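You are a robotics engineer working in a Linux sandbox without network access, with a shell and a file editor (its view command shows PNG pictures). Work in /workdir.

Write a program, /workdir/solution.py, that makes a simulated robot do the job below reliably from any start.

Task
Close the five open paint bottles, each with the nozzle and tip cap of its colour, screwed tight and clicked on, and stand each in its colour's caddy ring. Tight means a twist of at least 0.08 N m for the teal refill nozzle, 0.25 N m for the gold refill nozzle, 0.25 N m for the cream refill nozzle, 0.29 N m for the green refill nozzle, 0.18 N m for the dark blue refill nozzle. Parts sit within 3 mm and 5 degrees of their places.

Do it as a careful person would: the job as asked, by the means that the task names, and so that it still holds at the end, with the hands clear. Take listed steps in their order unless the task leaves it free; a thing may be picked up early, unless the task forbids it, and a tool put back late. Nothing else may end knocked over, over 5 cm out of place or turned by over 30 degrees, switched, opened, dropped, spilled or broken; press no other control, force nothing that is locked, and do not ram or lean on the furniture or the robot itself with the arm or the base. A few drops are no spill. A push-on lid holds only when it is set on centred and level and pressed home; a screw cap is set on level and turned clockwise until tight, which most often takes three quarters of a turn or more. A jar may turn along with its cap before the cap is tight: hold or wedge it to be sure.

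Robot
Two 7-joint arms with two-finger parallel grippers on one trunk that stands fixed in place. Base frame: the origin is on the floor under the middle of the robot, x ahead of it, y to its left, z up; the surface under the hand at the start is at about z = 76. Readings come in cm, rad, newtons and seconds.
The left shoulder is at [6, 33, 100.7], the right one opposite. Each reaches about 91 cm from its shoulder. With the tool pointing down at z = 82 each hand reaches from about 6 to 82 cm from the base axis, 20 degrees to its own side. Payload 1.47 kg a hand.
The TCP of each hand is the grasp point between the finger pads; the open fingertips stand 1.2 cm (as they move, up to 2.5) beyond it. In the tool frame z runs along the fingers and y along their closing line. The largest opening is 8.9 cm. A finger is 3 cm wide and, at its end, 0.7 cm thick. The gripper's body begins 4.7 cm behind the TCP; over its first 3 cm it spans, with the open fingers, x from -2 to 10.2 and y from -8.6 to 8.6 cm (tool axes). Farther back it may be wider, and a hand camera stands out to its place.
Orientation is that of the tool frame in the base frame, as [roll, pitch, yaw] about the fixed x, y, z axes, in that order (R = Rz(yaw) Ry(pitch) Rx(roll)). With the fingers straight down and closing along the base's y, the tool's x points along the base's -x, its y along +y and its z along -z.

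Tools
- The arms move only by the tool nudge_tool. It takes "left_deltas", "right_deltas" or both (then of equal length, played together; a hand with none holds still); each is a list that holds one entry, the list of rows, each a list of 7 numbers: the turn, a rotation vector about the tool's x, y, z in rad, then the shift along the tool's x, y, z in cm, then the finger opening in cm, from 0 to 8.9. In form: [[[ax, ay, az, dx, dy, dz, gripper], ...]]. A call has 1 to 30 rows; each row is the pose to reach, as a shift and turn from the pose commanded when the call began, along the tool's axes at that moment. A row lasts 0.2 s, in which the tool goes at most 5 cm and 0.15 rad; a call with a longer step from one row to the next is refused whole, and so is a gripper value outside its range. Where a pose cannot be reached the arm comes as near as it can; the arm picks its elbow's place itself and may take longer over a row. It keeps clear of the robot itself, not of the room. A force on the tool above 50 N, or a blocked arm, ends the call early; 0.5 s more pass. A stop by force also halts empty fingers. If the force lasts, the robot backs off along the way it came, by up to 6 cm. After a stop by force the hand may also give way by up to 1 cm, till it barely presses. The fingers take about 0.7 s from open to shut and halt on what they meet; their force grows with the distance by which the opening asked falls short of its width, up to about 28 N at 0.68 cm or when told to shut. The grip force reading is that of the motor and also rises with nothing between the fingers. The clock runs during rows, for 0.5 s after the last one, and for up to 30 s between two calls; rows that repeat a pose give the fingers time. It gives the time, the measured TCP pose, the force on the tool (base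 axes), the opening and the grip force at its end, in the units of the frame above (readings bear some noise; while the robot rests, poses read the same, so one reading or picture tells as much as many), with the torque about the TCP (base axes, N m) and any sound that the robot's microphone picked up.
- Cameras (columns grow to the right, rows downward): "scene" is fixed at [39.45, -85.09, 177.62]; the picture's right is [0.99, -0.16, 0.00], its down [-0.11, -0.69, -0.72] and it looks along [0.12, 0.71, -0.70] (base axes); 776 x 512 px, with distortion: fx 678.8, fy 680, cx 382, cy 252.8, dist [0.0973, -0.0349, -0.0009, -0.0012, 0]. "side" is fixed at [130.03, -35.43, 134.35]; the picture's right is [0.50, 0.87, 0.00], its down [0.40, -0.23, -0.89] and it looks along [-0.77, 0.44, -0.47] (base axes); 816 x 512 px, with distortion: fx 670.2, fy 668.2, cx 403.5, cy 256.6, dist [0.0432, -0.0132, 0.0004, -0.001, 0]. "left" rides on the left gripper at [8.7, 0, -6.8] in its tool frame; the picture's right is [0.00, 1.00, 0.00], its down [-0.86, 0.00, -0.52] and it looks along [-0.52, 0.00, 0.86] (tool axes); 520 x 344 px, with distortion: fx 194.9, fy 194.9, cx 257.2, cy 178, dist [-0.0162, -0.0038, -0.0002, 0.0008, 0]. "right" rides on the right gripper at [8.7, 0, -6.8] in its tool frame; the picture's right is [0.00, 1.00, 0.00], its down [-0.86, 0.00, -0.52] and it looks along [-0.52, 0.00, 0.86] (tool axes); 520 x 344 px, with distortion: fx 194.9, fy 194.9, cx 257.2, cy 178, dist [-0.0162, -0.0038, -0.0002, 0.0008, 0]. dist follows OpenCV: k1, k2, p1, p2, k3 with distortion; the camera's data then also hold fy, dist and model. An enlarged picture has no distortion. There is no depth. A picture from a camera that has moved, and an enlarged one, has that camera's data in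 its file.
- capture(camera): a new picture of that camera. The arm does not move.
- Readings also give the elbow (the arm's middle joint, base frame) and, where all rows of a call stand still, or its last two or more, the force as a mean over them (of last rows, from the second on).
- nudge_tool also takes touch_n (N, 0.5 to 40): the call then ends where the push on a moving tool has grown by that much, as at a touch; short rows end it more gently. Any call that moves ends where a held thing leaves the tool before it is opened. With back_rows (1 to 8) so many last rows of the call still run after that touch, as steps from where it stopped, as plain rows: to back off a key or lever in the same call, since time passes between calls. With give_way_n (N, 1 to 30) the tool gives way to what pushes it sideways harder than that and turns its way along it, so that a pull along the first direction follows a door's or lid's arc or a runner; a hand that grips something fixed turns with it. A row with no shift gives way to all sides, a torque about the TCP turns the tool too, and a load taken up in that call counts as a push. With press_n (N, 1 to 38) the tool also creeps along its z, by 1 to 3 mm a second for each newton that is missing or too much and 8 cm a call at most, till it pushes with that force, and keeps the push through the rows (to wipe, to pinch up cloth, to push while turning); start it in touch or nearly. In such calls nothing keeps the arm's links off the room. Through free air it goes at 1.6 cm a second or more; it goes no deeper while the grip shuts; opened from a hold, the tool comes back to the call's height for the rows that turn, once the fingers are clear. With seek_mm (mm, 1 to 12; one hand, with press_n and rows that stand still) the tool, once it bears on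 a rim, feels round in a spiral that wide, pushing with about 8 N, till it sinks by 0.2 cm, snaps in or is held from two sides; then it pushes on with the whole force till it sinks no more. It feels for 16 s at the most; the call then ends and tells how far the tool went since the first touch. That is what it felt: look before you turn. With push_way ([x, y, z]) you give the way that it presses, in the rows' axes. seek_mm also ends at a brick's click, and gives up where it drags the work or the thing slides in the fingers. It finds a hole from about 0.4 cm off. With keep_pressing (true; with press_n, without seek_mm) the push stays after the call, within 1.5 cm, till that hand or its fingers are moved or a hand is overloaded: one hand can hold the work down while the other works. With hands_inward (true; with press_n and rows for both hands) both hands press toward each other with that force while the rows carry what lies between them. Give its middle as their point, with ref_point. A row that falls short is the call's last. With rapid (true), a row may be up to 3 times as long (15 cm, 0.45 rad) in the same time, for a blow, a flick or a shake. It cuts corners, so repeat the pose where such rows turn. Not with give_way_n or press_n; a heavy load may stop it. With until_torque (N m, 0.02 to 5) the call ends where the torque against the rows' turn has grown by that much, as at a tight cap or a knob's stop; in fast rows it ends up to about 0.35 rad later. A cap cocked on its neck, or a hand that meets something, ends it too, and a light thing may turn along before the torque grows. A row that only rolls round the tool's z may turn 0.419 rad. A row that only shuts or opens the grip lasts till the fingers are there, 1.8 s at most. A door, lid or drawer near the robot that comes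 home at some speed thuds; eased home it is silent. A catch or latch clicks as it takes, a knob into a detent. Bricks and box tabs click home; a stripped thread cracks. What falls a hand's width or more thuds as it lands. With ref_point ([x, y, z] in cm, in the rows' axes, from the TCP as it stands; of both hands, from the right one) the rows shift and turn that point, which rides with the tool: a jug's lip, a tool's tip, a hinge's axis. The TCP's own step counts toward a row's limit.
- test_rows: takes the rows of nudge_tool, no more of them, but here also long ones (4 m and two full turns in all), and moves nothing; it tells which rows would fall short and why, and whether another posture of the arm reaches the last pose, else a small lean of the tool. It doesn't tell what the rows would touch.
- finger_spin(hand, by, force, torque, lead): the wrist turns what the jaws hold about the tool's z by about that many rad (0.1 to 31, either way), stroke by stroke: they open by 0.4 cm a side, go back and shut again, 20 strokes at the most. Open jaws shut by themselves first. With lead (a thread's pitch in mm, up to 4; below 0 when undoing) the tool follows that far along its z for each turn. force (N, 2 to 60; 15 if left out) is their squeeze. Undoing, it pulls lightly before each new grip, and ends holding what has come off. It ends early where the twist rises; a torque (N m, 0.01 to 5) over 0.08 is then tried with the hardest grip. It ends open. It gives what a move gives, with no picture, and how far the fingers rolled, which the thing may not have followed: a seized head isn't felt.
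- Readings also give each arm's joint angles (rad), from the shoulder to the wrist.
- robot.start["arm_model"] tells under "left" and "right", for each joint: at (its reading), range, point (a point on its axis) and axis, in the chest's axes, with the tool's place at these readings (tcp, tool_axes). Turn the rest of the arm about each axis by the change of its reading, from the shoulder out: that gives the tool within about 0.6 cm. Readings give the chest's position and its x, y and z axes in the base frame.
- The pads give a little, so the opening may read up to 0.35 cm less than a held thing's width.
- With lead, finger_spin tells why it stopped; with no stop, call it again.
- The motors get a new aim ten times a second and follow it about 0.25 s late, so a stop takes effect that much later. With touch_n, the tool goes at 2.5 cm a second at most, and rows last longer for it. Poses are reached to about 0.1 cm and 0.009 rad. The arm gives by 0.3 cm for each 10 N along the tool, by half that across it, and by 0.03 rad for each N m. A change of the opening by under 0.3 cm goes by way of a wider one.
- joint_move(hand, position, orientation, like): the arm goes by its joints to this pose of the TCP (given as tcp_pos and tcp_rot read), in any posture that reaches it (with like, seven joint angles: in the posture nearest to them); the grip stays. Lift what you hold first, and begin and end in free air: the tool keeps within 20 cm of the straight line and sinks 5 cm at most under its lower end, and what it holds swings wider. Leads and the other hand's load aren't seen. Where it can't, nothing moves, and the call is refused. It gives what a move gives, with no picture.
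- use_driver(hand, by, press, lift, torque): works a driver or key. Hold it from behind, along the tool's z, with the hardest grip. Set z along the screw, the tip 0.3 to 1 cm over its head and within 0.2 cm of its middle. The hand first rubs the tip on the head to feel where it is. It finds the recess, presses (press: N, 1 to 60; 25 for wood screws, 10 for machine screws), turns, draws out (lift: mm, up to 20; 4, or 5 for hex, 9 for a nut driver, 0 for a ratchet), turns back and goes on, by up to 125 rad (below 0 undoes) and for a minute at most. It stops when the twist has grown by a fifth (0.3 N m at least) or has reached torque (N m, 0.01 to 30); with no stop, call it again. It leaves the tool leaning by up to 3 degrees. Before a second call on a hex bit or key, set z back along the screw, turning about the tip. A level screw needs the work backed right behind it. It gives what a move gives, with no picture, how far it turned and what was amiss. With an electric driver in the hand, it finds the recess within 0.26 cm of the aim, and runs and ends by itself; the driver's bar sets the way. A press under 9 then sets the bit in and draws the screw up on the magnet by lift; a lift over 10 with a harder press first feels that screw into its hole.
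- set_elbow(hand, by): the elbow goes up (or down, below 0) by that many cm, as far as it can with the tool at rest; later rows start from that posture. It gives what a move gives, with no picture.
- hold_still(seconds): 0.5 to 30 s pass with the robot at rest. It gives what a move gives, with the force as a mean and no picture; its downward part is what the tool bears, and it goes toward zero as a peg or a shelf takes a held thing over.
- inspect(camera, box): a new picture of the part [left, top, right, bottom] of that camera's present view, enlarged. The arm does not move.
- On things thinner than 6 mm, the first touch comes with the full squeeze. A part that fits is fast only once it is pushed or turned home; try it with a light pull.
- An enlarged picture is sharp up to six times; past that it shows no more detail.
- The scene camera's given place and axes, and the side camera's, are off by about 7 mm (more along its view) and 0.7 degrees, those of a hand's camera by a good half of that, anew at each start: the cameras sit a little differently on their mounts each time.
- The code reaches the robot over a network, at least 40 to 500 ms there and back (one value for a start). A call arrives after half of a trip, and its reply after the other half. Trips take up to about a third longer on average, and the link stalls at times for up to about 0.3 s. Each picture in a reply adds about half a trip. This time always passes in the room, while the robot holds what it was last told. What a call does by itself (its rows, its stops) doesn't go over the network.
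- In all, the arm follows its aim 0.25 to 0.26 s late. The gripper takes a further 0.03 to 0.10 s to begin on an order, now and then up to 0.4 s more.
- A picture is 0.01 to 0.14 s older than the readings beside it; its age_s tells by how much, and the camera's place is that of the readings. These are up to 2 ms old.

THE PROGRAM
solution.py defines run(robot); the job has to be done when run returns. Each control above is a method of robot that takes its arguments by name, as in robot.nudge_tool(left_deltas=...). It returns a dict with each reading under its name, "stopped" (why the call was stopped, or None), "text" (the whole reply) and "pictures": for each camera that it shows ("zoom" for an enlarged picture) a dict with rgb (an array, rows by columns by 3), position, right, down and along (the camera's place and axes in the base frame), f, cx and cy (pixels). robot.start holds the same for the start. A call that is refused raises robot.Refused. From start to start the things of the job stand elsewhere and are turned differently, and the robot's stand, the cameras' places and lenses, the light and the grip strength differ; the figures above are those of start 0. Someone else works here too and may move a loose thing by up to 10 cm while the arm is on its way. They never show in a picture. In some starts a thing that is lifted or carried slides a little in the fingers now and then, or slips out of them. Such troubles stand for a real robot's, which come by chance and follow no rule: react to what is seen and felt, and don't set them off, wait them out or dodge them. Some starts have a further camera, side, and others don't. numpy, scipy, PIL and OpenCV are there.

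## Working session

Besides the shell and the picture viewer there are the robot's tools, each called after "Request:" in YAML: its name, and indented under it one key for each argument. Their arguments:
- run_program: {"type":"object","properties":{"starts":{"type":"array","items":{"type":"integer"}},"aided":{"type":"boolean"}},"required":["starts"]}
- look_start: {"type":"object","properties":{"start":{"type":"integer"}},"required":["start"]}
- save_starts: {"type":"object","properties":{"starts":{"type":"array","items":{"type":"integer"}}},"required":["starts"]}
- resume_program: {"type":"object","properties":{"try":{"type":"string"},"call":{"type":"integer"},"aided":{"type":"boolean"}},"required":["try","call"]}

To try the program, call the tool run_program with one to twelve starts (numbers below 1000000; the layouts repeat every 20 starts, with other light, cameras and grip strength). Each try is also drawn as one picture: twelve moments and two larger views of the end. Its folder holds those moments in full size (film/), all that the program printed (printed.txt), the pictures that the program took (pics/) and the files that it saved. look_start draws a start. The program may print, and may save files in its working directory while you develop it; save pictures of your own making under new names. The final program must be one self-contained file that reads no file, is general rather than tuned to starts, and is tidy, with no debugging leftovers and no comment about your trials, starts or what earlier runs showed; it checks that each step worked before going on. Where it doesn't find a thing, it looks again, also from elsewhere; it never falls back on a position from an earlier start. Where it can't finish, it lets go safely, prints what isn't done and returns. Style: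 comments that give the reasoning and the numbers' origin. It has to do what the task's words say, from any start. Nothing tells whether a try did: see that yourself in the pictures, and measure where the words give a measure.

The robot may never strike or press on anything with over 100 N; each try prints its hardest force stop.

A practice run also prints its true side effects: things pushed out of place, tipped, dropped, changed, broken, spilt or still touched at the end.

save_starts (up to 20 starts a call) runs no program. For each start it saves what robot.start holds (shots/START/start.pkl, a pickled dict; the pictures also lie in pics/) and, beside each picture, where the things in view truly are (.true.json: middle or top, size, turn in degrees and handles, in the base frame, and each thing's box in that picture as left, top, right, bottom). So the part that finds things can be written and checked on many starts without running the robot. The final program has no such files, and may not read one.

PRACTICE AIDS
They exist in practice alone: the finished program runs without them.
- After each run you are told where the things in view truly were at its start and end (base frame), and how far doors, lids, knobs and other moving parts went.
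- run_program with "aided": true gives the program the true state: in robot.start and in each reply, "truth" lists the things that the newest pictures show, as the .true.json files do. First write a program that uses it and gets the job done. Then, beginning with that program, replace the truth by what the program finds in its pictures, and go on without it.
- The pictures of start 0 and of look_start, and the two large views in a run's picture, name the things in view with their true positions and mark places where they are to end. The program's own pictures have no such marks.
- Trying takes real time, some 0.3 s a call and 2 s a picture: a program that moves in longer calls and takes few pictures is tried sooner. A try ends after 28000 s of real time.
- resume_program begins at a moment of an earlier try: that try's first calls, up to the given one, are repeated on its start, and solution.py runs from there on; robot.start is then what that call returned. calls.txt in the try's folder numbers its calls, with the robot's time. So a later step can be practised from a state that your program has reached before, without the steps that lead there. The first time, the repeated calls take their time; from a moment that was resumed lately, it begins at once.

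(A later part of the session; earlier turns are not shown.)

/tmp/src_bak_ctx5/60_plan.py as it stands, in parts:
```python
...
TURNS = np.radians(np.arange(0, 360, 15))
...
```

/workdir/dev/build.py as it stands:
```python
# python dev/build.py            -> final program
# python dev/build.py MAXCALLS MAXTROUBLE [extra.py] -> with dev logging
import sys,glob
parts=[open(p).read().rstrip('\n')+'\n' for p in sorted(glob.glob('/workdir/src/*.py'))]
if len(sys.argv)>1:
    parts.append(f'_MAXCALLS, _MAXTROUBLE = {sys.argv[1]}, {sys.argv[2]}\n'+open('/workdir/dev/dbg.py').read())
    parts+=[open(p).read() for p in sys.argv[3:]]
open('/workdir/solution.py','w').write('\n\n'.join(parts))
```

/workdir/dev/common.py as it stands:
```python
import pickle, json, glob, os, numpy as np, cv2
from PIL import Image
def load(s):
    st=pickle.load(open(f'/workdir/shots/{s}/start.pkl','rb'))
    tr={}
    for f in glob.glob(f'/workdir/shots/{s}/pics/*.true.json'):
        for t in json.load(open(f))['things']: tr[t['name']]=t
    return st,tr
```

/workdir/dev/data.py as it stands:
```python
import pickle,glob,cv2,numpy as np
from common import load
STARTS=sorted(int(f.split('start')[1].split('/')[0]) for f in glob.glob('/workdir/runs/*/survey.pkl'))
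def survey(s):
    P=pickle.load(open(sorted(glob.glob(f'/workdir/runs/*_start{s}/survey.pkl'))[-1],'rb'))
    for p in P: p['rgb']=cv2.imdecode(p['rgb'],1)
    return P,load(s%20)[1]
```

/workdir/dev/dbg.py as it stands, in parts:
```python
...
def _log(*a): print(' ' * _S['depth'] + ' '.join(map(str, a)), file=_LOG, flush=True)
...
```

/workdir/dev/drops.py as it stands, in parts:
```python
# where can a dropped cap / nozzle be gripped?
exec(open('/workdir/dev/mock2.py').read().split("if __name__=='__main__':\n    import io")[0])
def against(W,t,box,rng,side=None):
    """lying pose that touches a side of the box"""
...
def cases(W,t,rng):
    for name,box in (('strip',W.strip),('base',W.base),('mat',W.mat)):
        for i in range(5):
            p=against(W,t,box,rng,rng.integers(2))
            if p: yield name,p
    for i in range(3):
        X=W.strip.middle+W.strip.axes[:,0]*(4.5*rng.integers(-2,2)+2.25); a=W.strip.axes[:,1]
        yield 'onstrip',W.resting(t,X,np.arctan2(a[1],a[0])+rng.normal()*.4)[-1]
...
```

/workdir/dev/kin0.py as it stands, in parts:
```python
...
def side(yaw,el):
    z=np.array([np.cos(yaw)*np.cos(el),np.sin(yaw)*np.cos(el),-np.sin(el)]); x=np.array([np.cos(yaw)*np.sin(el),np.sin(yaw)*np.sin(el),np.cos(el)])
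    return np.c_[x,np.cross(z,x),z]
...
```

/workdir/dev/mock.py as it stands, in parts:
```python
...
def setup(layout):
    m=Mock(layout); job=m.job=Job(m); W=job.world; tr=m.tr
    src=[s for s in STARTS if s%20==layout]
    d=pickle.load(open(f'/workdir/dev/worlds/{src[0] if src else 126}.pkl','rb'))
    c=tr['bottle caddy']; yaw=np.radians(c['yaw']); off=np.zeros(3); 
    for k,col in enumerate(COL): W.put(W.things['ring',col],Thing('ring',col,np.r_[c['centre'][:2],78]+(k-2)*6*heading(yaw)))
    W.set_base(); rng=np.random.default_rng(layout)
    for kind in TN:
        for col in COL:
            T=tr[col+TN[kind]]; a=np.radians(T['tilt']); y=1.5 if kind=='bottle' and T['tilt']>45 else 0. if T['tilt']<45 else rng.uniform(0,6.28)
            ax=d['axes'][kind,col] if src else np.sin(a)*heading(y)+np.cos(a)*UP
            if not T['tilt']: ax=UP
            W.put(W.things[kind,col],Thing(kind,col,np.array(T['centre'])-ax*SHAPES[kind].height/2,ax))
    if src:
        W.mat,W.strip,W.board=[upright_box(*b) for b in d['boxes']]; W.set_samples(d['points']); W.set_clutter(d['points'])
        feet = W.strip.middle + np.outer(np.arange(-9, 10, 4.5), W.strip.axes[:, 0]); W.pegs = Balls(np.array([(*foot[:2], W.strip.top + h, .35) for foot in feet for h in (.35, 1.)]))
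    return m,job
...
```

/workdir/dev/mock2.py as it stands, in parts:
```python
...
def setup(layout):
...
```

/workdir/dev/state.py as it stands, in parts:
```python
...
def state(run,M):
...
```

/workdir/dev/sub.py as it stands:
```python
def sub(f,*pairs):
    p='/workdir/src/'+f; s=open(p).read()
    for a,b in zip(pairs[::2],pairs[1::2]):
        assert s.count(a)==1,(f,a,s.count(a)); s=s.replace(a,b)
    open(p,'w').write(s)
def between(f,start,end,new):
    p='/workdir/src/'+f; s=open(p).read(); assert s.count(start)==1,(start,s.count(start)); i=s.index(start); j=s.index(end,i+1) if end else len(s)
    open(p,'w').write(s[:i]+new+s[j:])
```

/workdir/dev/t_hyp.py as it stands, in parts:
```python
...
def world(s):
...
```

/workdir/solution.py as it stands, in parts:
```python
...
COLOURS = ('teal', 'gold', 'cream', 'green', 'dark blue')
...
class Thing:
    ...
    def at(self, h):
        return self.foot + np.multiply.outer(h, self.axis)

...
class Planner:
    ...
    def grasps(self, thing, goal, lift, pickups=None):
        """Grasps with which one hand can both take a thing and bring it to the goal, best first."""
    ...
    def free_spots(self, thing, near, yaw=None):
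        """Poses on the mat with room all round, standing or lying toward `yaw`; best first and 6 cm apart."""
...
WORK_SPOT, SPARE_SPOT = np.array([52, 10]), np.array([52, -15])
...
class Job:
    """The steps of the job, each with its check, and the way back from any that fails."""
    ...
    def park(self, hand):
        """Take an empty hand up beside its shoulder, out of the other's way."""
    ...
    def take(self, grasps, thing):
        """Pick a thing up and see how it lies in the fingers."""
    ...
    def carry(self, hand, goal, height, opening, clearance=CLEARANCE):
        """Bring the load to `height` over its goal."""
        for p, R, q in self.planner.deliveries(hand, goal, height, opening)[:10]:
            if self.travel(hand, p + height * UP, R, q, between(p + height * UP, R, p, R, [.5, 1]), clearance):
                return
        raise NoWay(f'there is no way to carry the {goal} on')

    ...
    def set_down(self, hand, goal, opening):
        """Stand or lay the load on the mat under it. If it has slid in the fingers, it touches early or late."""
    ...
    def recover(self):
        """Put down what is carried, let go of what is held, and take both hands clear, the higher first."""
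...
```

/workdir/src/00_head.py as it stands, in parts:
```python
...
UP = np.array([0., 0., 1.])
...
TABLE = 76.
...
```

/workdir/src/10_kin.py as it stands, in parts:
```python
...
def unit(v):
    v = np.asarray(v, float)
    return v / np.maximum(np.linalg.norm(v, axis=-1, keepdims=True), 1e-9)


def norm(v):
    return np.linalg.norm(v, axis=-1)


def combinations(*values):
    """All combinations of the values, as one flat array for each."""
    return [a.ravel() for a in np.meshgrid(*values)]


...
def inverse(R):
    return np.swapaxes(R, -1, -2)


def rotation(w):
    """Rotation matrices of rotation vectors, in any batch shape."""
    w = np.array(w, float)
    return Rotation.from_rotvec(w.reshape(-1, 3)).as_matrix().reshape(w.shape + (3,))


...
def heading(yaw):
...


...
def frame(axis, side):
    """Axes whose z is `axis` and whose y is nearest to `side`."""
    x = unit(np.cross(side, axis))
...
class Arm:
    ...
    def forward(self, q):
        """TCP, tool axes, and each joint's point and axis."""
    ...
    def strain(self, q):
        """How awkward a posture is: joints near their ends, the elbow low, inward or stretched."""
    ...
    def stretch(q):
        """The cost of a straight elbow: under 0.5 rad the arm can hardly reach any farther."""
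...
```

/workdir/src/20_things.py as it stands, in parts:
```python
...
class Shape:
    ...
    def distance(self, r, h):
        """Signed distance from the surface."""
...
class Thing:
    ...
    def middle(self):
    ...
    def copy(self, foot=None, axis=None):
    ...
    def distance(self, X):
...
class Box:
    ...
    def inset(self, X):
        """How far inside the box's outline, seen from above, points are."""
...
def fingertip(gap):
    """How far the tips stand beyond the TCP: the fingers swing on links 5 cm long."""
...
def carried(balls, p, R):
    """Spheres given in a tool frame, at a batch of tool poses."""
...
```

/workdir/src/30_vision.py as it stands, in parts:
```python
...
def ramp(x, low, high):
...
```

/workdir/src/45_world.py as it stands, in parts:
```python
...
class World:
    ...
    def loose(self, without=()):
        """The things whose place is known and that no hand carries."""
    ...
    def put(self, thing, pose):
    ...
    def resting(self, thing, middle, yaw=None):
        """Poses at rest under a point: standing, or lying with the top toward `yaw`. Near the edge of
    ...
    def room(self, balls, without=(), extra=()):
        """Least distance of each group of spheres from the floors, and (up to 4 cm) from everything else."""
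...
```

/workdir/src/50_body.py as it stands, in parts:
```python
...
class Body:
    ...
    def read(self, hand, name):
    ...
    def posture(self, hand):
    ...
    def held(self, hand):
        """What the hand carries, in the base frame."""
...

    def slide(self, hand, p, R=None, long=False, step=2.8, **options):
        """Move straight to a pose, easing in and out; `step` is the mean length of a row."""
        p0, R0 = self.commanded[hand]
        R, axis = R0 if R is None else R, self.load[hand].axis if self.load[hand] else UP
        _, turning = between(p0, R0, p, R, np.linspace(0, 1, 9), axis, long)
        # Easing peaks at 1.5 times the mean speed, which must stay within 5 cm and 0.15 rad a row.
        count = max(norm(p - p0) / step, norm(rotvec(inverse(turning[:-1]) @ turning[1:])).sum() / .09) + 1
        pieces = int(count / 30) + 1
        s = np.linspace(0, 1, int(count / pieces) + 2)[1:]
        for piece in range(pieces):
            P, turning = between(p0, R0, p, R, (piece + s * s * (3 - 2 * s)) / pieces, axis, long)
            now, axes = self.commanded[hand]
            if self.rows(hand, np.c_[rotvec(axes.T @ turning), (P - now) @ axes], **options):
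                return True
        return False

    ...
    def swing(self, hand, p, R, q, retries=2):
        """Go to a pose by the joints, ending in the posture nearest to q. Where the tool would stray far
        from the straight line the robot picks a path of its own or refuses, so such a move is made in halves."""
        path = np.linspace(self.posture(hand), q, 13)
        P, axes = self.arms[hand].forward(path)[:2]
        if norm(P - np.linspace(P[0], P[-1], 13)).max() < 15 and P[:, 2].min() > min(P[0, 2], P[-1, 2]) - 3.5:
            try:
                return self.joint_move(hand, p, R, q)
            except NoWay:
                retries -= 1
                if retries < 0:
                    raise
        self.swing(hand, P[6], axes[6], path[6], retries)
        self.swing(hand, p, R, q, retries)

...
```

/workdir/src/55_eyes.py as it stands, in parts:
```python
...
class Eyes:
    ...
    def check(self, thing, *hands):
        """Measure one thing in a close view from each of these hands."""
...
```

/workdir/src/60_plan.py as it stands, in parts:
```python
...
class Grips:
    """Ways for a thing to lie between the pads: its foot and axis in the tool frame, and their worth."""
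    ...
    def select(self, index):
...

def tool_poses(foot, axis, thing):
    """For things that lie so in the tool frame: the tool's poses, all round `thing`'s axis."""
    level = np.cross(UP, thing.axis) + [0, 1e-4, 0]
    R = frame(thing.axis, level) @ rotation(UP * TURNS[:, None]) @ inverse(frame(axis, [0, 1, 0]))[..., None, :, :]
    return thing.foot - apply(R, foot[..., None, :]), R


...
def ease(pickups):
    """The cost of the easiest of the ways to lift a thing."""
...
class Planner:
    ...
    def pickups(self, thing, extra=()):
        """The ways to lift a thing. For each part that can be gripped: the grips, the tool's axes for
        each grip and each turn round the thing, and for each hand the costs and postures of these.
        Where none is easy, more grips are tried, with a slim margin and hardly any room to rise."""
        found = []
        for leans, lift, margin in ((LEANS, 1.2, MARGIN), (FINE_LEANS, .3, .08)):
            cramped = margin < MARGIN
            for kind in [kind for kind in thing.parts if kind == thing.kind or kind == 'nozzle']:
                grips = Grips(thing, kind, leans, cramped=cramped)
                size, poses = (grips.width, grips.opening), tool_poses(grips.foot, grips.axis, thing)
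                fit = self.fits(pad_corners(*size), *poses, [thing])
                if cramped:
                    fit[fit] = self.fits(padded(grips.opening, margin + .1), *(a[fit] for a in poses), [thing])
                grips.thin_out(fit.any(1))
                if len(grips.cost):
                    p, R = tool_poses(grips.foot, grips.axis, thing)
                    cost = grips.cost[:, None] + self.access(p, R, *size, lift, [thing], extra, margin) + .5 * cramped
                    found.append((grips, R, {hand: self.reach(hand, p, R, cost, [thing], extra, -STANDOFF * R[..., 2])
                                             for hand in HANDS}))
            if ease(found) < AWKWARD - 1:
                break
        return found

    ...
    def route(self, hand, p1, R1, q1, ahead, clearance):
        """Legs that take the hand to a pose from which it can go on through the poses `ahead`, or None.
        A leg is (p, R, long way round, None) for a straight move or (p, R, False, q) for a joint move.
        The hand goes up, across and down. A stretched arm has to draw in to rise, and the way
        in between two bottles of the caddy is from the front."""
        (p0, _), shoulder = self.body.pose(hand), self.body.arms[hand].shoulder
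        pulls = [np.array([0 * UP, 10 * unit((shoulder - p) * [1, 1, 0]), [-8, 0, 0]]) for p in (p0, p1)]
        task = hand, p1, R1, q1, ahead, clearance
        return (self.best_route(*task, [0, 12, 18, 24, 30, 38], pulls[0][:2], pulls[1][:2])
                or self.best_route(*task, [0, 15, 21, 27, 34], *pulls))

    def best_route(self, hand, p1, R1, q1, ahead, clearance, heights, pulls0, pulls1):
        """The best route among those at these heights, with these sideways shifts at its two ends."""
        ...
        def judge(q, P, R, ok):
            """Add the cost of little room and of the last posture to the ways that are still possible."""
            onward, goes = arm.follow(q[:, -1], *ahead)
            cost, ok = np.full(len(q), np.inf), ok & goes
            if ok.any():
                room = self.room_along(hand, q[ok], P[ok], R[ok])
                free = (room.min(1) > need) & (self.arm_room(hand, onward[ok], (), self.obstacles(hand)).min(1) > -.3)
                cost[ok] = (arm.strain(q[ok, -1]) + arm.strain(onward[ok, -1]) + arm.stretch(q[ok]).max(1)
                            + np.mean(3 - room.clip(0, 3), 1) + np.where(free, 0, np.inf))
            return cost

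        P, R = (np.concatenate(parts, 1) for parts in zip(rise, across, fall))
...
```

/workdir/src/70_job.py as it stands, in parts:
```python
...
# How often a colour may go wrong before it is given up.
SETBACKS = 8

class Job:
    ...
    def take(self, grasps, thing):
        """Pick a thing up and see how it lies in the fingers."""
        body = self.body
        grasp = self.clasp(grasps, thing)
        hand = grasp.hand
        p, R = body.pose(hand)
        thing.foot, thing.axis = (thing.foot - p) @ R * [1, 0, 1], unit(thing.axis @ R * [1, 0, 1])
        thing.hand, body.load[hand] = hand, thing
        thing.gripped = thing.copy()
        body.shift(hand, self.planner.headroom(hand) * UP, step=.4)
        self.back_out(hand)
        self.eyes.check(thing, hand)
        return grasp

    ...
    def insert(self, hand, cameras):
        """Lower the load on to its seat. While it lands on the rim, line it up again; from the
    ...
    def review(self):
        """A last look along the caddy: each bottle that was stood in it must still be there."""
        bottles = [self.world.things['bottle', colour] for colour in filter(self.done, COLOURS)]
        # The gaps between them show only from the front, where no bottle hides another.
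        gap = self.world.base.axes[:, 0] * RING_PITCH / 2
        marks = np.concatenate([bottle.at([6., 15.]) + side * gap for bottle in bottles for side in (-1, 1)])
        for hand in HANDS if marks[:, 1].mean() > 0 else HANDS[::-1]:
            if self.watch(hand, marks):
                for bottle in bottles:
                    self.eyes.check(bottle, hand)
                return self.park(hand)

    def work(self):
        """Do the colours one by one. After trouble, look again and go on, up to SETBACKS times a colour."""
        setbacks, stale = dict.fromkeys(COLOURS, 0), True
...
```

```bash
cd /workdir && python - <<'E'
exec(open('dev/sub.py').read())
sub('60_plan.py',
'''def tool_poses(foot, axis, thing):
    """For things that lie so in the tool frame: the tool's poses, all round `thing`'s axis."""
    level = np.cross(UP, thing.axis) + [0, 1e-4, 0]
    R = frame(thing.axis, level) @ rotation(UP * TURNS[:, None]) @ inverse(frame(axis, [0, 1, 0]))[..., None, :, :]
''','''class Pinches(Grips):
    """Grips on the two ends of a lying cap. What rolls tends to stop against a step, and that leaves
    no room for a finger at its side."""

    def __init__(self, cap):
        self.width, self.opening, radius = cap.height, cap.height + 1.2, cap.shape.radius
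        # How far the cap's axis lies inside the pads' edge and inside their tips.
        end, edge, inside, self.low = combinations([-1, 1], [-1, 1], [-.1, .1, .3, .7, 1.3], [0, .2, .35])
        self.axis = np.outer(end, [0, 1, 0])
        self.foot = np.c_[edge * (1.6 - inside), -end * self.width / 2, fingertip(self.width) - self.low]
        self.lean = end * np.pi / 2
        self.cost = 2 - 1.5 * ramp(inside, -radius, radius) * ramp(self.low, -radius, radius)

    def thin_out(self, usable):
        self.select(usable)


def tool_poses(foot, axis, thing):
    """For things that lie so in the tool frame: the tool's poses, all round `thing`'s axis."""
    level, across = np.cross(UP, thing.axis) + [0, 1e-4, 0], axis[..., 1:2] * [1, 0, 0] + [0, 1, 0]
    R = frame(thing.axis, level) @ rotation(UP * TURNS[:, None]) @ inverse(frame(axis, across))[..., None, :, :]
''',
'''            for kind in [kind for kind in thing.parts if kind == thing.kind or kind == 'nozzle']:
                grips = Grips(thing, kind, leans, cramped=cramped)
''','''            choices = [Grips(thing, kind, leans, cramped=cramped)
                       for kind in thing.parts if kind == thing.kind or kind == 'nozzle']
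            if cramped and thing.kind == 'cap' and thing.tilt > 30:
                choices.append(Pinches(thing))
            for grips in choices:
''',
'''        pulls = [np.array([0 * UP, 10 * unit((shoulder - p) * [1, 1, 0]), [-8, 0, 0]]) for p in (p0, p1)]
        task = hand, p1, R1, q1, ahead, clearance
        return (self.best_route(*task, [0, 12, 18, 24, 30, 38], pulls[0][:2], pulls[1][:2])
                or self.best_route(*task, [0, 15, 21, 27, 34], *pulls))
''','''        pulls = [[0 * UP, 10 * unit((shoulder - p) * [1, 1, 0]), [-8, 0, 0]] for p in (p0, p1)]
        heights = [0, 12, 18, 24, 30, 38]
        if self.body.load[hand]:
            # A load may also make for the mat's middle line, and has finer heights to choose from.
            mat, heights = self.world.mat, [0, 9, 13, 17, 21, 25, 30, 38]
            for p, shifts in zip((p0, p1), pulls):
                shifts.insert(1, mat.axes[:, 1] * np.clip((mat.middle - p) @ mat.axes[:, 1], -10, 10))
        pulls, task = np.array(pulls), (hand, p1, R1, q1, ahead, clearance)
        return self.best_route(*task, heights, *pulls[:, :-1]) or self.best_route(*task, [0, 15, 21, 27, 34], *pulls)

    def hazard(self, hand, P, R):
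        """The cost of what a fall might do along each way. It grows with the load's height, most of
        all within 10 cm of the mat's edge, from where it could roll off the table."""
        load, mat = self.body.load[hand], self.world.mat
        if not load:
            return 0
        balls = carried(load.balls(), P, R)
        X, height = balls[..., :3].mean(-2), np.min(balls[..., 2] - balls[..., 3], -1) - TABLE
        danger = height * (1 + 3 * ramp(mat.inset(X), 10, 0))
        # 40 cm at a height of 10 cm over the middle of the mat count as much as a detour of that length.
        return np.sum(danger[:, 1:] * norm(np.diff(X, axis=1)), 1) / 400
''',
'''                cost[ok] = (arm.strain(q[ok, -1]) + arm.strain(onward[ok, -1]) + arm.stretch(q[ok]).max(1)
                            + np.mean(3 - room.clip(0, 3), 1) + np.where(free, 0, np.inf))
''','''                cost[ok] = (arm.strain(q[ok, -1]) + arm.strain(onward[ok, -1]) + arm.stretch(q[ok]).max(1)
                            + np.mean(3 - room.clip(0, 3), 1) + self.hazard(hand, P[ok], R[ok])
                            + np.where(free, 0, np.inf))
''')
sub('50_body.py',
'''    def slide(self, hand, p, R=None, long=False, step=2.8, **options):
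        """Move straight to a pose, easing in and out; `step` is the mean length of a row."""
        p0, R0 = self.commanded[hand]
''','''    def slide(self, hand, p, R=None, long=False, step=2.8, **options):
        """Move straight to a pose, easing in and out; `step` is the mean length of a row. A load goes
        at 6 cm a second at most, so that it would not be thrown far if it fell."""
        (p0, R0), step = self.commanded[hand], min(step, 1.2) if self.load[hand] else step
''',
'''        from the straight line the robot picks a path of its own or refuses, so such a move is made in halves."""
        path = np.linspace(self.posture(hand), q, 13)
        P, axes = self.arms[hand].forward(path)[:2]
        if norm(P - np.linspace(P[0], P[-1], 13)).max() < 15 and P[:, 2].min() > min(P[0, 2], P[-1, 2]) - 3.5:
''','''        from the straight line the robot picks a path of its own or refuses, so such a move is made in halves.
        So is one that would take a load over 10 cm at a go, and so at some speed."""
        path = np.linspace(self.posture(hand), q, 13)
        P, axes = self.arms[hand].forward(path)[:2]
        direct = norm(P - np.linspace(P[0], P[-1], 13)).max() < 15 and P[:, 2].min() > min(P[0, 2], P[-1, 2]) - 3.5
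        if direct and not (self.load[hand] and norm(np.diff(P, axis=0)).sum() > 10):
''')
sub('70_job.py',
'''        thing.foot, thing.axis = (thing.foot - p) @ R * [1, 0, 1], unit(thing.axis @ R * [1, 0, 1])
''','''        # Along their closing line, the pads have brought it to where it was meant to be.
        thing.foot = np.where([1, 0, 1], (thing.foot - p) @ R, grasp.held.foot)
        thing.axis = unit(np.where([1, 0, 1], thing.axis @ R, grasp.held.axis))
''',
'''                for bottle in bottles:
                    self.eyes.check(bottle, hand)
''','''                for bottle in bottles:
                    # One camera tells that a bottle is there, but its distance only to about 1 cm.
                    place = bottle.copy()
                    self.eyes.check(bottle, hand)
                    self.world.put(bottle, place)
''',
'SETBACKS = 8','SETBACKS = 10')
E
grep -n "def ramp" -A4 src/*.py; grep -n "def mat" -A32 src/40_find.py
```

```text
src/30_vision.py:4:def ramp(x, low, high):
src/30_vision.py-5-    return np.clip((x - low) / (high - low), 0, 1)
src/30_vision.py-6-
src/30_vision.py-7-
src/30_vision.py-8-def tones(rgb):
103:    def mat(self):
104-        """The mat, 76 by 33 cm, is the patch that is bluer than the table, by about 0.15 in log blue/red."""
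105-        def measure(view, rgb):
106-            tone = tones(rgb)
107-            grey = (np.abs(tone - view.grey) < [.15, .2, .7]).all(-1)
108-            return [grey, grey * (tone[..., 1] - tone[..., 0])]
109-        share, blue = self.average(TABLE + MAT, measure)
110-        blue = self.blur(blue, .3) / (self.blur(share, .3) + .01)
111-        plain = (share > .5) & (self.grid(0.)[..., 0] < 80)
112-        low, high = np.percentile(blue[plain], [25, 85])
113-        return self.slab(plain & (blue > (low + high) / 2), 76, 33, TABLE + MAT)
114-
115-    def strip(self, free):
116-        """The peg strip, 23 by 3.6 cm: the largest patch of wood among the cells that `free` allows."""
117-        def measure(view, rgb):
118-            red, blue, _ = np.moveaxis(tones(rgb) - view.grey, -1, 0)
119-            return [(red > .12) & (blue < -.12)]
120-        z = TABLE + MAT + STRIP
121-        return self.slab((self.average(z, measure)[0] > .55) & free(self.grid(z)), 23, 3.6, z)
122-
123-
124-def stereo(views):
125-    """Points on edges and texture, from three wide views a few cm apart (a plane sweep)."""
126-    def detail(view):
127-        light = np.log(np.float32(view.rgb[:240]).mean(-1) + 10)
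128-        return cv2.GaussianBlur(light, (0, 0), .7) - cv2.GaussianBlur(light, (0, 0), 3)
129-
130-    def lens(view):
131-        return np.array([[view.f, 0, view.centre[0]], [0, view.f, view.centre[1]], [0, 0, 1]])
132-
133-    first, (eye, axes), (own, *others) = views[0], views[0].camera(), map(detail, views)
134-    v, u = np.nonzero(cv2.Canny(np.uint8(np.clip(128 + 300 * own, 0, 255)), 25, 50))
135-    # Inverse depths from 110 to 11 cm, in steps of about half a pixel of parallax.
```

```bash
cd /workdir && python - <<'E'
exec(open('dev/sub.py').read())
sub('50_body.py','''A load goes
        at 6 cm a second at most, so that it would not be thrown far if it fell."""''','''A load goes
        gently, at some 6 cm a second, so that it would not be thrown far if it fell."""''')
E
python - <<'E'
s=open('/workdir/dev/drops.py').read()
s=s.replace("p=against(W,t,box,rng,rng.integers(2))\n            if p: yield name,p","p=against(W,t,box,rng,rng.integers(2))\n            if p: yield name+('F' if p.middle[0]<box.middle[0] else 'B'),p")
open('/workdir/dev/drops.py','w').write(s)
E
export OMP_NUM_THREADS=1 OPENBLAS_NUM_THREADS=1; (timeout 550 python dev/drops.py 15 0 12 9 > /tmp/m1.txt 2>&1 &  timeout 550 python dev/mock2.py 10 15 8 > /tmp/m2.txt 2>&1; wait); cat /tmp/m1.txt /tmp/m2.txt
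```

```text
15 cap {'stripF': '2.4 2.3', 'stripB': '2.1 99.0 2.0', 'baseB': '3.8 3.0', 'baseF': '2.1 2.5 2.6', 'matB': '2.5 2.8 2.3', 'matF': '2.0 2.3', 'onstrip': '1.8 1.8 2.8'}
15 nozzle {'stripB': '2.4', 'stripF': '2.7 1.6 1.5 1.7', 'baseF': '3.3 1.8 2.7', 'baseB': '99.0 99.0', 'matF': '0.9 1.0 0.3 0.9', 'matB': '99.0', 'onstrip': '1.5 1.7 1.6'}
0 cap {'stripF': '2.1 2.3 99.0', 'stripB': '2.1 1.9', 'baseF': '2.5 2.1', 'baseB': '2.9 99.0 3.3', 'matF': '2.0 1.9 2.3 2.6', 'matB': '3.6', 'onstrip': '2.8 1.8 2.4'}
0 nozzle {'stripF': '2.1 1.5 0.8 1.3 1.6', 'baseF': '2.5 1.8 1.3', 'baseB': '99.0 2.7', 'matB': '99.0 2.5 99.0 99.0', 'matF': '0.9', 'onstrip': '1.8 1.6 1.8'}
12 cap {'stripF': '2.2 2.0', 'stripB': '2.3 3.0 2.5', 'baseF': '99.0 2.7 2.1 99.0', 'baseB': '2.4', 'matF': '2.0 99.0 2.5 2.0', 'matB': '3.0', 'onstrip': '1.9 2.9 1.9'}
12 nozzle {'stripF': '1.1 2.2 2.9 2.6', 'stripB': '99.0', 'baseB': '99.0 99.0 99.0', 'baseF': '2.7 99.0', 'matB': '99.0 99.0 99.0', 'matF': '0.9 0.9', 'onstrip': '1.5 1.5 1.7'}
9 cap {'stripB': '2.5 2.5', 'stripF': '99.0 2.5 2.3', 'baseB': '99.0 99.0 4.0 99.0', 'baseF': '2.2', 'matB': '2.1 2.5 99.0 99.0', 'matF': '2.2', 'onstrip': '3.0 1.8 2.0'}
9 nozzle {'stripF': '1.6 2.0 0.7 2.7', 'stripB': '1.4', 'baseF': '3.1 2.4 2.6 99.0', 'baseB': '99.0', 'matF': '0.9 0.9 0.9', 'matB': '99.0 99.0', 'onstrip': '1.8 1.5 1.8'}
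layout 10 done [np.True_, np.True_, np.True_, np.True_, np.True_] calls 515 sim t 1277 loaded swings 0 cpu 64 []
   bottle: path 270 mean h 3.9 max h 6 off mat 1 high&edge 0 min x 44 mat x 42
   nozzle: path 257 mean h 8.8 max h 14 off mat 0 high&edge 7 min x 46 mat x 42
   cap: path 293 mean h 10.2 max h 17 off mat 1 high&edge 6 min x 42 mat x 42
layout 15 done [np.True_, np.True_, np.True_, np.True_, np.True_] calls 509 sim t 1251 loaded swings 4 cpu 63 []
   bottle: path 238 mean h 5.6 max h 17 off mat 22 high&edge 12 min x 50 mat x 42
   nozzle: path 266 mean h 8.2 max h 14 off mat 1 high&edge 1 min x 50 mat x 42
   cap: path 185 mean h 10.2 max h 17 off mat 3 high&edge 1 min x 44 mat x 42
layout 8 done [np.True_, np.True_, np.True_, np.True_, np.True_] calls 514 sim t 1267 loaded swings 7 cpu 60 []
   bottle: path 228 mean h 4.4 max h 6 off mat 0 high&edge 0 min x 38 mat x 37
   nozzle: path 237 mean h 10.2 max h 27 off mat 34 high&edge 31 min x 36 mat x 37
   cap: path 251 mean h 10.0 max h 17 off mat 6 high&edge 6 min x 35 mat x 37
```

```bash
cd /workdir && cat > dev/drops2.py <<'E'
exec(open('/workdir/dev/drops.py').read().split("if __name__=='__main__':\n  for l")[0])
for l in map(int,sys.argv[1:]):
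    m,job=setup(l); W=job.world; rng=np.random.default_rng(l)
    for kind in ('cap','nozzle'):
        t=W.things[kind,'teal']; old=t.copy(); out={}
        for name,pose in cases(W,t,rng):
            W.put(t,pose)
            if ease(job.planner.pickups(t))>50:
                others=[o for o in W.loose([t]) if o.kind!='ring']; W.lost|=set(others); e1=ease(job.planner.pickups(t))
                cl,W.clutter=W.clutter,None; e2=ease(job.planner.pickups(t)); W.clutter=cl
                job.planner.reach,r=(lambda hand,p,R,cost,*a:(cost,None)),job.planner.reach; e3=ease(job.planner.pickups(t)); job.planner.reach=r
                W.lost-=set(others)
                print(l,kind,name,pose.middle,'alone %.1f noclutter %.1f anyreach %.1f'%(e1,e2,e3),'board %.1f'%W.board.inset(pose.middle),flush=True)
        W.put(t,old)
E
export OMP_NUM_THREADS=1 OPENBLAS_NUM_THREADS=1; (timeout 550 python dev/drops2.py 15 0 > /tmp/m1.txt 2>&1 &  timeout 550 python dev/drops2.py 12 9 > /tmp/m2.txt 2>&1; wait); cat /tmp/m1.txt /tmp/m2.txt
```

```text
15 cap stripB [ 51.69 -17.33  77.41] alone 99.0 noclutter 99.0 anyreach 99.0 board -28.3
15 nozzle baseB [72.84  7.45 77.72] alone 99.0 noclutter 99.0 anyreach 3.1 board -7.2
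15 nozzle baseB [72.9  -4.26 77.72] alone 99.0 noclutter 99.0 anyreach 99.0 board -7.1
15 nozzle matB [76.08  0.07 76.92] alone 99.0 noclutter 99.0 anyreach 99.0 board -3.9
0 cap stripF [45.77 -1.57 77.41] alone 2.0 noclutter 2.0 anyreach 1.9 board -34.0
0 cap baseB [72.6  21.88 76.61] alone 99.0 noclutter 99.0 anyreach 99.0 board -7.4
0 nozzle baseB [74.8  16.98 76.92] alone 99.0 noclutter 99.0 anyreach 99.0 board -5.1
0 nozzle matB [ 76.02 -13.76  76.92] alone 99.0 noclutter 99.0 anyreach 99.0 board -3.7
0 nozzle matB [74.43 51.4  76.92] alone 99.0 noclutter 99.0 anyreach 99.0 board -5.7
0 nozzle matB [74.79 13.96 76.92] alone 99.0 noclutter 99.0 anyreach 99.0 board -5.1
12 cap baseF [59.57 -4.02 77.41] alone 2.3 noclutter 2.3 anyreach 2.2 board -15.4
12 cap baseF [59.49 -2.16 77.41] alone 2.6 noclutter 2.6 anyreach 2.5 board -15.5
12 cap matF [ 36.83 -32.1   76.61] alone 2.0 noclutter 2.0 anyreach 1.8 board -38.0
12 nozzle stripB [ 48.42 -18.4   77.72] alone 1.3 noclutter 1.3 anyreach 1.2 board -26.5
12 nozzle baseB [69.2  -3.26 77.72] alone 99.0 noclutter 99.0 anyreach 99.0 board -5.8
12 nozzle baseF [ 59.04 -13.17  77.72] alone 3.6 noclutter 3.6 anyreach 3.3 board -15.9
12 nozzle baseB [69.3   2.81 77.72] alone 99.0 noclutter 99.0 anyreach 99.0 board -5.7
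12 nozzle baseB [69.51  8.16 77.72] alone 99.0 noclutter 99.0 anyreach 99.0 board -5.5
12 nozzle matB [ 71.5  -37.19  76.92] alone 99.0 noclutter 99.0 anyreach 99.0 board -3.4
12 nozzle matB [72.52  9.79 76.92] alone 99.0 noclutter 99.0 anyreach 99.0 board -2.5
12 nozzle matB [ 71.94 -32.02  76.92] alone 99.0 noclutter 99.0 anyreach 99.0 board -2.9
9 cap stripF [ 51.45 -10.63  77.41] alone 2.0 noclutter 2.0 anyreach 1.9 board -33.6
9 cap baseB [77.89 -3.81 77.41] alone 99.0 noclutter 99.0 anyreach 2.4 board -7.1
9 cap baseB [77.77  3.27 77.41] alone 99.0 noclutter 99.0 anyreach 2.3 board -7.2
9 cap baseB [77.89 -4.12 77.41] alone 99.0 noclutter 99.0 anyreach 2.4 board -7.1
9 cap matB [80.89 26.31 76.61] alone 2.3 noclutter 2.3 anyreach 2.0 board -3.9
9 cap matB [80.89 24.84 76.61] alone 2.5 noclutter 2.5 anyreach 2.0 board -3.9
9 nozzle baseB [78.88 -4.19 77.72] alone 99.0 noclutter 99.0 anyreach 3.0 board -6.1
9 nozzle baseF [68.31  5.43 77.72] alone 2.8 noclutter 2.8 anyreach 2.7 board -16.6
9 nozzle matB [81.31  4.78 76.92] alone 99.0 noclutter 99.0 anyreach 99.0 board -3.6
9 nozzle matB [81.25 25.14 76.92] alone 99.0 noclutter 99.0 anyreach 99.0 board -3.5
```

```bash
cd /workdir && cat > dev/drops3.py <<'E'
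exec(open('/workdir/dev/drops.py').read().split("if __name__=='__main__':\n  for l")[0])
m,job=setup(15); W=job.world
for kind in sys.argv[1:]:
  t=W.things[kind,'teal']; W.lost|={o for o in W.loose([t]) if o.kind!='ring'}
  for name,box,sgn in (('strip',W.strip,1),('base',W.base,-1)):
    a=box.axes[:,0]; n=box.axes[:,1]*np.sign(box.axes[0,1])*sgn; X=box.middle+n*box.half[1]+a*1.; out=[]
    for ang in range(0,181 if kind=='nozzle' else 91,10 if kind=='cap' else 20):
        ax=np.cos(np.radians(ang))*a+np.sin(np.radians(ang))*n*(-1); yaw=np.arctan2(ax[1],ax[0])
        for d in np.arange(0,4,.03):
            pose=W.resting(t,X+d*n,yaw)[0]
            pts=X+np.outer(np.linspace(-4,4,100),a); pts=np.concatenate([np.c_[pts[:,:2],np.full(100,z)] for z in np.linspace(W.mat.top,box.top,8)])
            if pose.distance(pts).min()>0.02: break
        W.put(t,pose); out.append('%d:%.1f'%(ang,ease(job.planner.pickups(t))))
    print(kind,name,*out,flush=True)
E
export OMP_NUM_THREADS=1 OPENBLAS_NUM_THREADS=1; (timeout 550 python dev/drops3.py cap > /tmp/m1.txt 2>&1 &  timeout 550 python dev/drops3.py nozzle > /tmp/m2.txt 2>&1; wait); cat /tmp/m1.txt /tmp/m2.txt
```

```text
cap strip 0:2.0 10:2.1 20:2.4 30:99.0 40:99.0 50:3.1 60:2.6 70:2.2 80:2.0 90:1.9
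cap base 0:2.1 10:2.1 20:2.4 30:99.0 40:99.0 50:3.2 60:2.7 70:2.3 80:2.1 90:2.0
nozzle strip 0:3.0 20:1.9 40:1.0 60:0.4 80:0.3 100:0.3 120:0.4 140:1.0 160:1.4 180:1.7
nozzle base 0:99.0 20:3.0 40:1.3 60:0.6 80:0.4 100:0.4 120:0.5 140:1.1 160:2.0 180:2.6
```

```bash
cd /workdir && python - <<'E'
exec(open('dev/sub.py').read())
between('60_plan.py','class Pinches(Grips):','    def thin_out(self, usable):\n        self.select(usable)','''class Pinches(Grips):
    """Grips on the two ends of a lying cap. What rolls tends to stop against a step, and that leaves
    no room for a finger at its side. One that lies askew there is pinched across its diagonal."""

    def __init__(self, cap):
        # Half-way between its length and its diagonal, which is at 0.5 rad to its axis.
        self.width, self.opening, radius = 2.35, 3.5, cap.shape.radius
        # `inside` and `low` tell how far the cap's middle lies within the pads' edge and their tips.
        end, skew, edge, inside, self.low = combinations(
            [-1, 1], [-.5, 0, .5], [-1, 1], [-.1, .1, .3, .7, 1.3], [0, .2, .35])
        self.axis, self.lean = end[:, None] * heading(np.pi / 2 + skew), end * np.pi / 2
        middle = np.c_[edge * (1.6 - inside), 0 * end, fingertip(self.width) - self.low]
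        self.foot = middle - self.axis * cap.height / 2
        self.cost = 2 + np.abs(skew) - 1.5 * ramp(inside, -radius, radius) * ramp(self.low, -radius, radius)
        self.select((skew == 0) | (np.minimum(inside, self.low + .1) > .2))

''')
E
export OMP_NUM_THREADS=1 OPENBLAS_NUM_THREADS=1; time (timeout 550 python dev/drops3.py cap > /tmp/m1.txt 2>&1); cat /tmp/m1.txt
```

```text
cap strip 0:2.0 10:2.2 20:2.4 30:2.2 40:2.5 50:3.1 60:2.6 70:2.2 80:2.0 90:1.9
cap base 0:2.1 10:2.2 20:2.5 30:2.3 40:2.5 50:3.2 60:2.7 70:2.3 80:2.1 90:2.0
real	0m37.205s
user	0m20.673s
sys	0m16.398s
```

```bash
cd /workdir && cat > dev/x_walls.py <<'E'
# experiment: on some layouts first lay caps against steps, then do the job
def _against(W, t, box, sgn, along, ang):
    a = box.axes[:, 0]; n = box.axes[:, 1] * np.sign(box.axes[0, 1]) * sgn; X = box.middle + n * box.half[1] + a * along
    ax = np.cos(np.radians(ang)) * a - np.sin(np.radians(ang)) * n; yaw = np.arctan2(ax[1], ax[0])
    d = 1.1 * abs(np.sin(np.radians(ang))) + .61 * abs(np.cos(np.radians(ang))) + .08
    return W.resting(t, X + d * n, yaw)[0]
def _move(job, cap, goals):
    global ease
    e, ease = ease, lambda f: 99
    try: pk = job.planner.pickups(cap)
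    finally: ease = e
    for goal in goals:
        if min(o.distance(goal.middle) for o in job.world.loose([cap]) if o.kind != 'ring') < 4: continue
        gs = job.planner.grasps(cap, goal, 2.5, pk)
        if gs:
            g = job.take(gs, cap); job.carry(g.hand, goal, 2.5, g.opening); job.set_down(g.hand, goal, g.opening); job.park(g.hand); _log('SETUP placed', cap, cap.middle, cap.axis); return True
    _log('SETUP no grasp', cap)
_work = Job.work
def _xwork(self):
    c = [t for t in self.body.state['truth'] if t['name'] == 'bottle caddy'][0]['centre']
    plan = _PLANS.get(tuple(round(x) for x in c[:2]) + tuple(round(x) for x in [t for t in self.body.state['truth'] if t['name'] == 'green refill bottle'][0]['centre'][:2]))
    _log('SETUP', plan)
    if plan:
        self.survey(); W = self.world
        caps = sorted((W.things['cap', c] for c in COLOURS if W.things['cap', c] not in W.lost), key=lambda t: ease(self.planner.pickups(t)))
        for cap, (what, sgn, ang) in zip(caps, plan):
            try:
                if cap.tilt < 30 and not _move(self, cap, [g for yaw in (1.57, 0, -1.57, 3.14) for g in self.planner.free_spots(cap, SPARE_SPOT, yaw)]): continue
                if what == 'flip': _move(self, cap, [g.copy(g.at(2.2), -UP) for g in self.planner.free_spots(cap, SPARE_SPOT)])
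                else: _move(self, cap, [_against(W, cap, getattr(W, what), sgn, al, ang + f) for al in (0, 5, -5, 9, -9, 13, -13, 20, -20)[:5 if what == 'strip' else 7 if what == 'base' else 9] for f in (0, 180)])
            except Trouble as e:
                _log('SETUP trouble', e); self.recover()
        for cap in caps: W.lost.add(cap); cap.foot = np.zeros(3); cap.axis = UP
        _log('SETUP done')
    _work(self)
Job.work = _xwork
E
python - <<'E'
import sys; sys.path.insert(0,'/workdir/dev')
from data import *
plans={0:[('strip',1,0),('base',-1,30),('flip',0,0)],5:[('strip',1,35),('base',-1,0),('mat',-1,0)],9:[('strip',-1,10),('mat',-1,30),('flip',0,0)],11:[('strip',1,20),('base',-1,10),('strip',-1,50)],19:[('strip',1,0),('base',-1,45),('mat',-1,15)]}
P={}
for l,p in plans.items():
    tr=load(l)[1]; P[tuple(round(x) for x in tr['bottle caddy']['centre'][:2])+tuple(round(x) for x in tr['green refill bottle']['centre'][:2])]=p
open('/workdir/dev/x_plans.py','w').write('_PLANS = '+repr(P)+'\n'); print(P)
E
python dev/build.py 3000 0 dev/x_plans.py dev/x_walls.py && python -c "import ast;ast.parse(open('solution.py').read())"
```

```text
{(69, 16, 45, 28): [('strip', 1, 0), ('base', -1, 30), ('flip', 0, 0)], (62, 6, 56, 41): [('strip', 1, 35), ('base', -1, 0), ('mat', -1, 0)], (73, 5, 57, 42): [('strip', -1, 10), ('mat', -1, 30), ('flip', 0, 0)], (70, -3, 63, 25): [('strip', 1, 20), ('base', -1, 10), ('strip', -1, 50)], (67, 17, 46, 38): [('strip', 1, 0), ('base', -1, 45), ('mat', -1, 15)]}
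```

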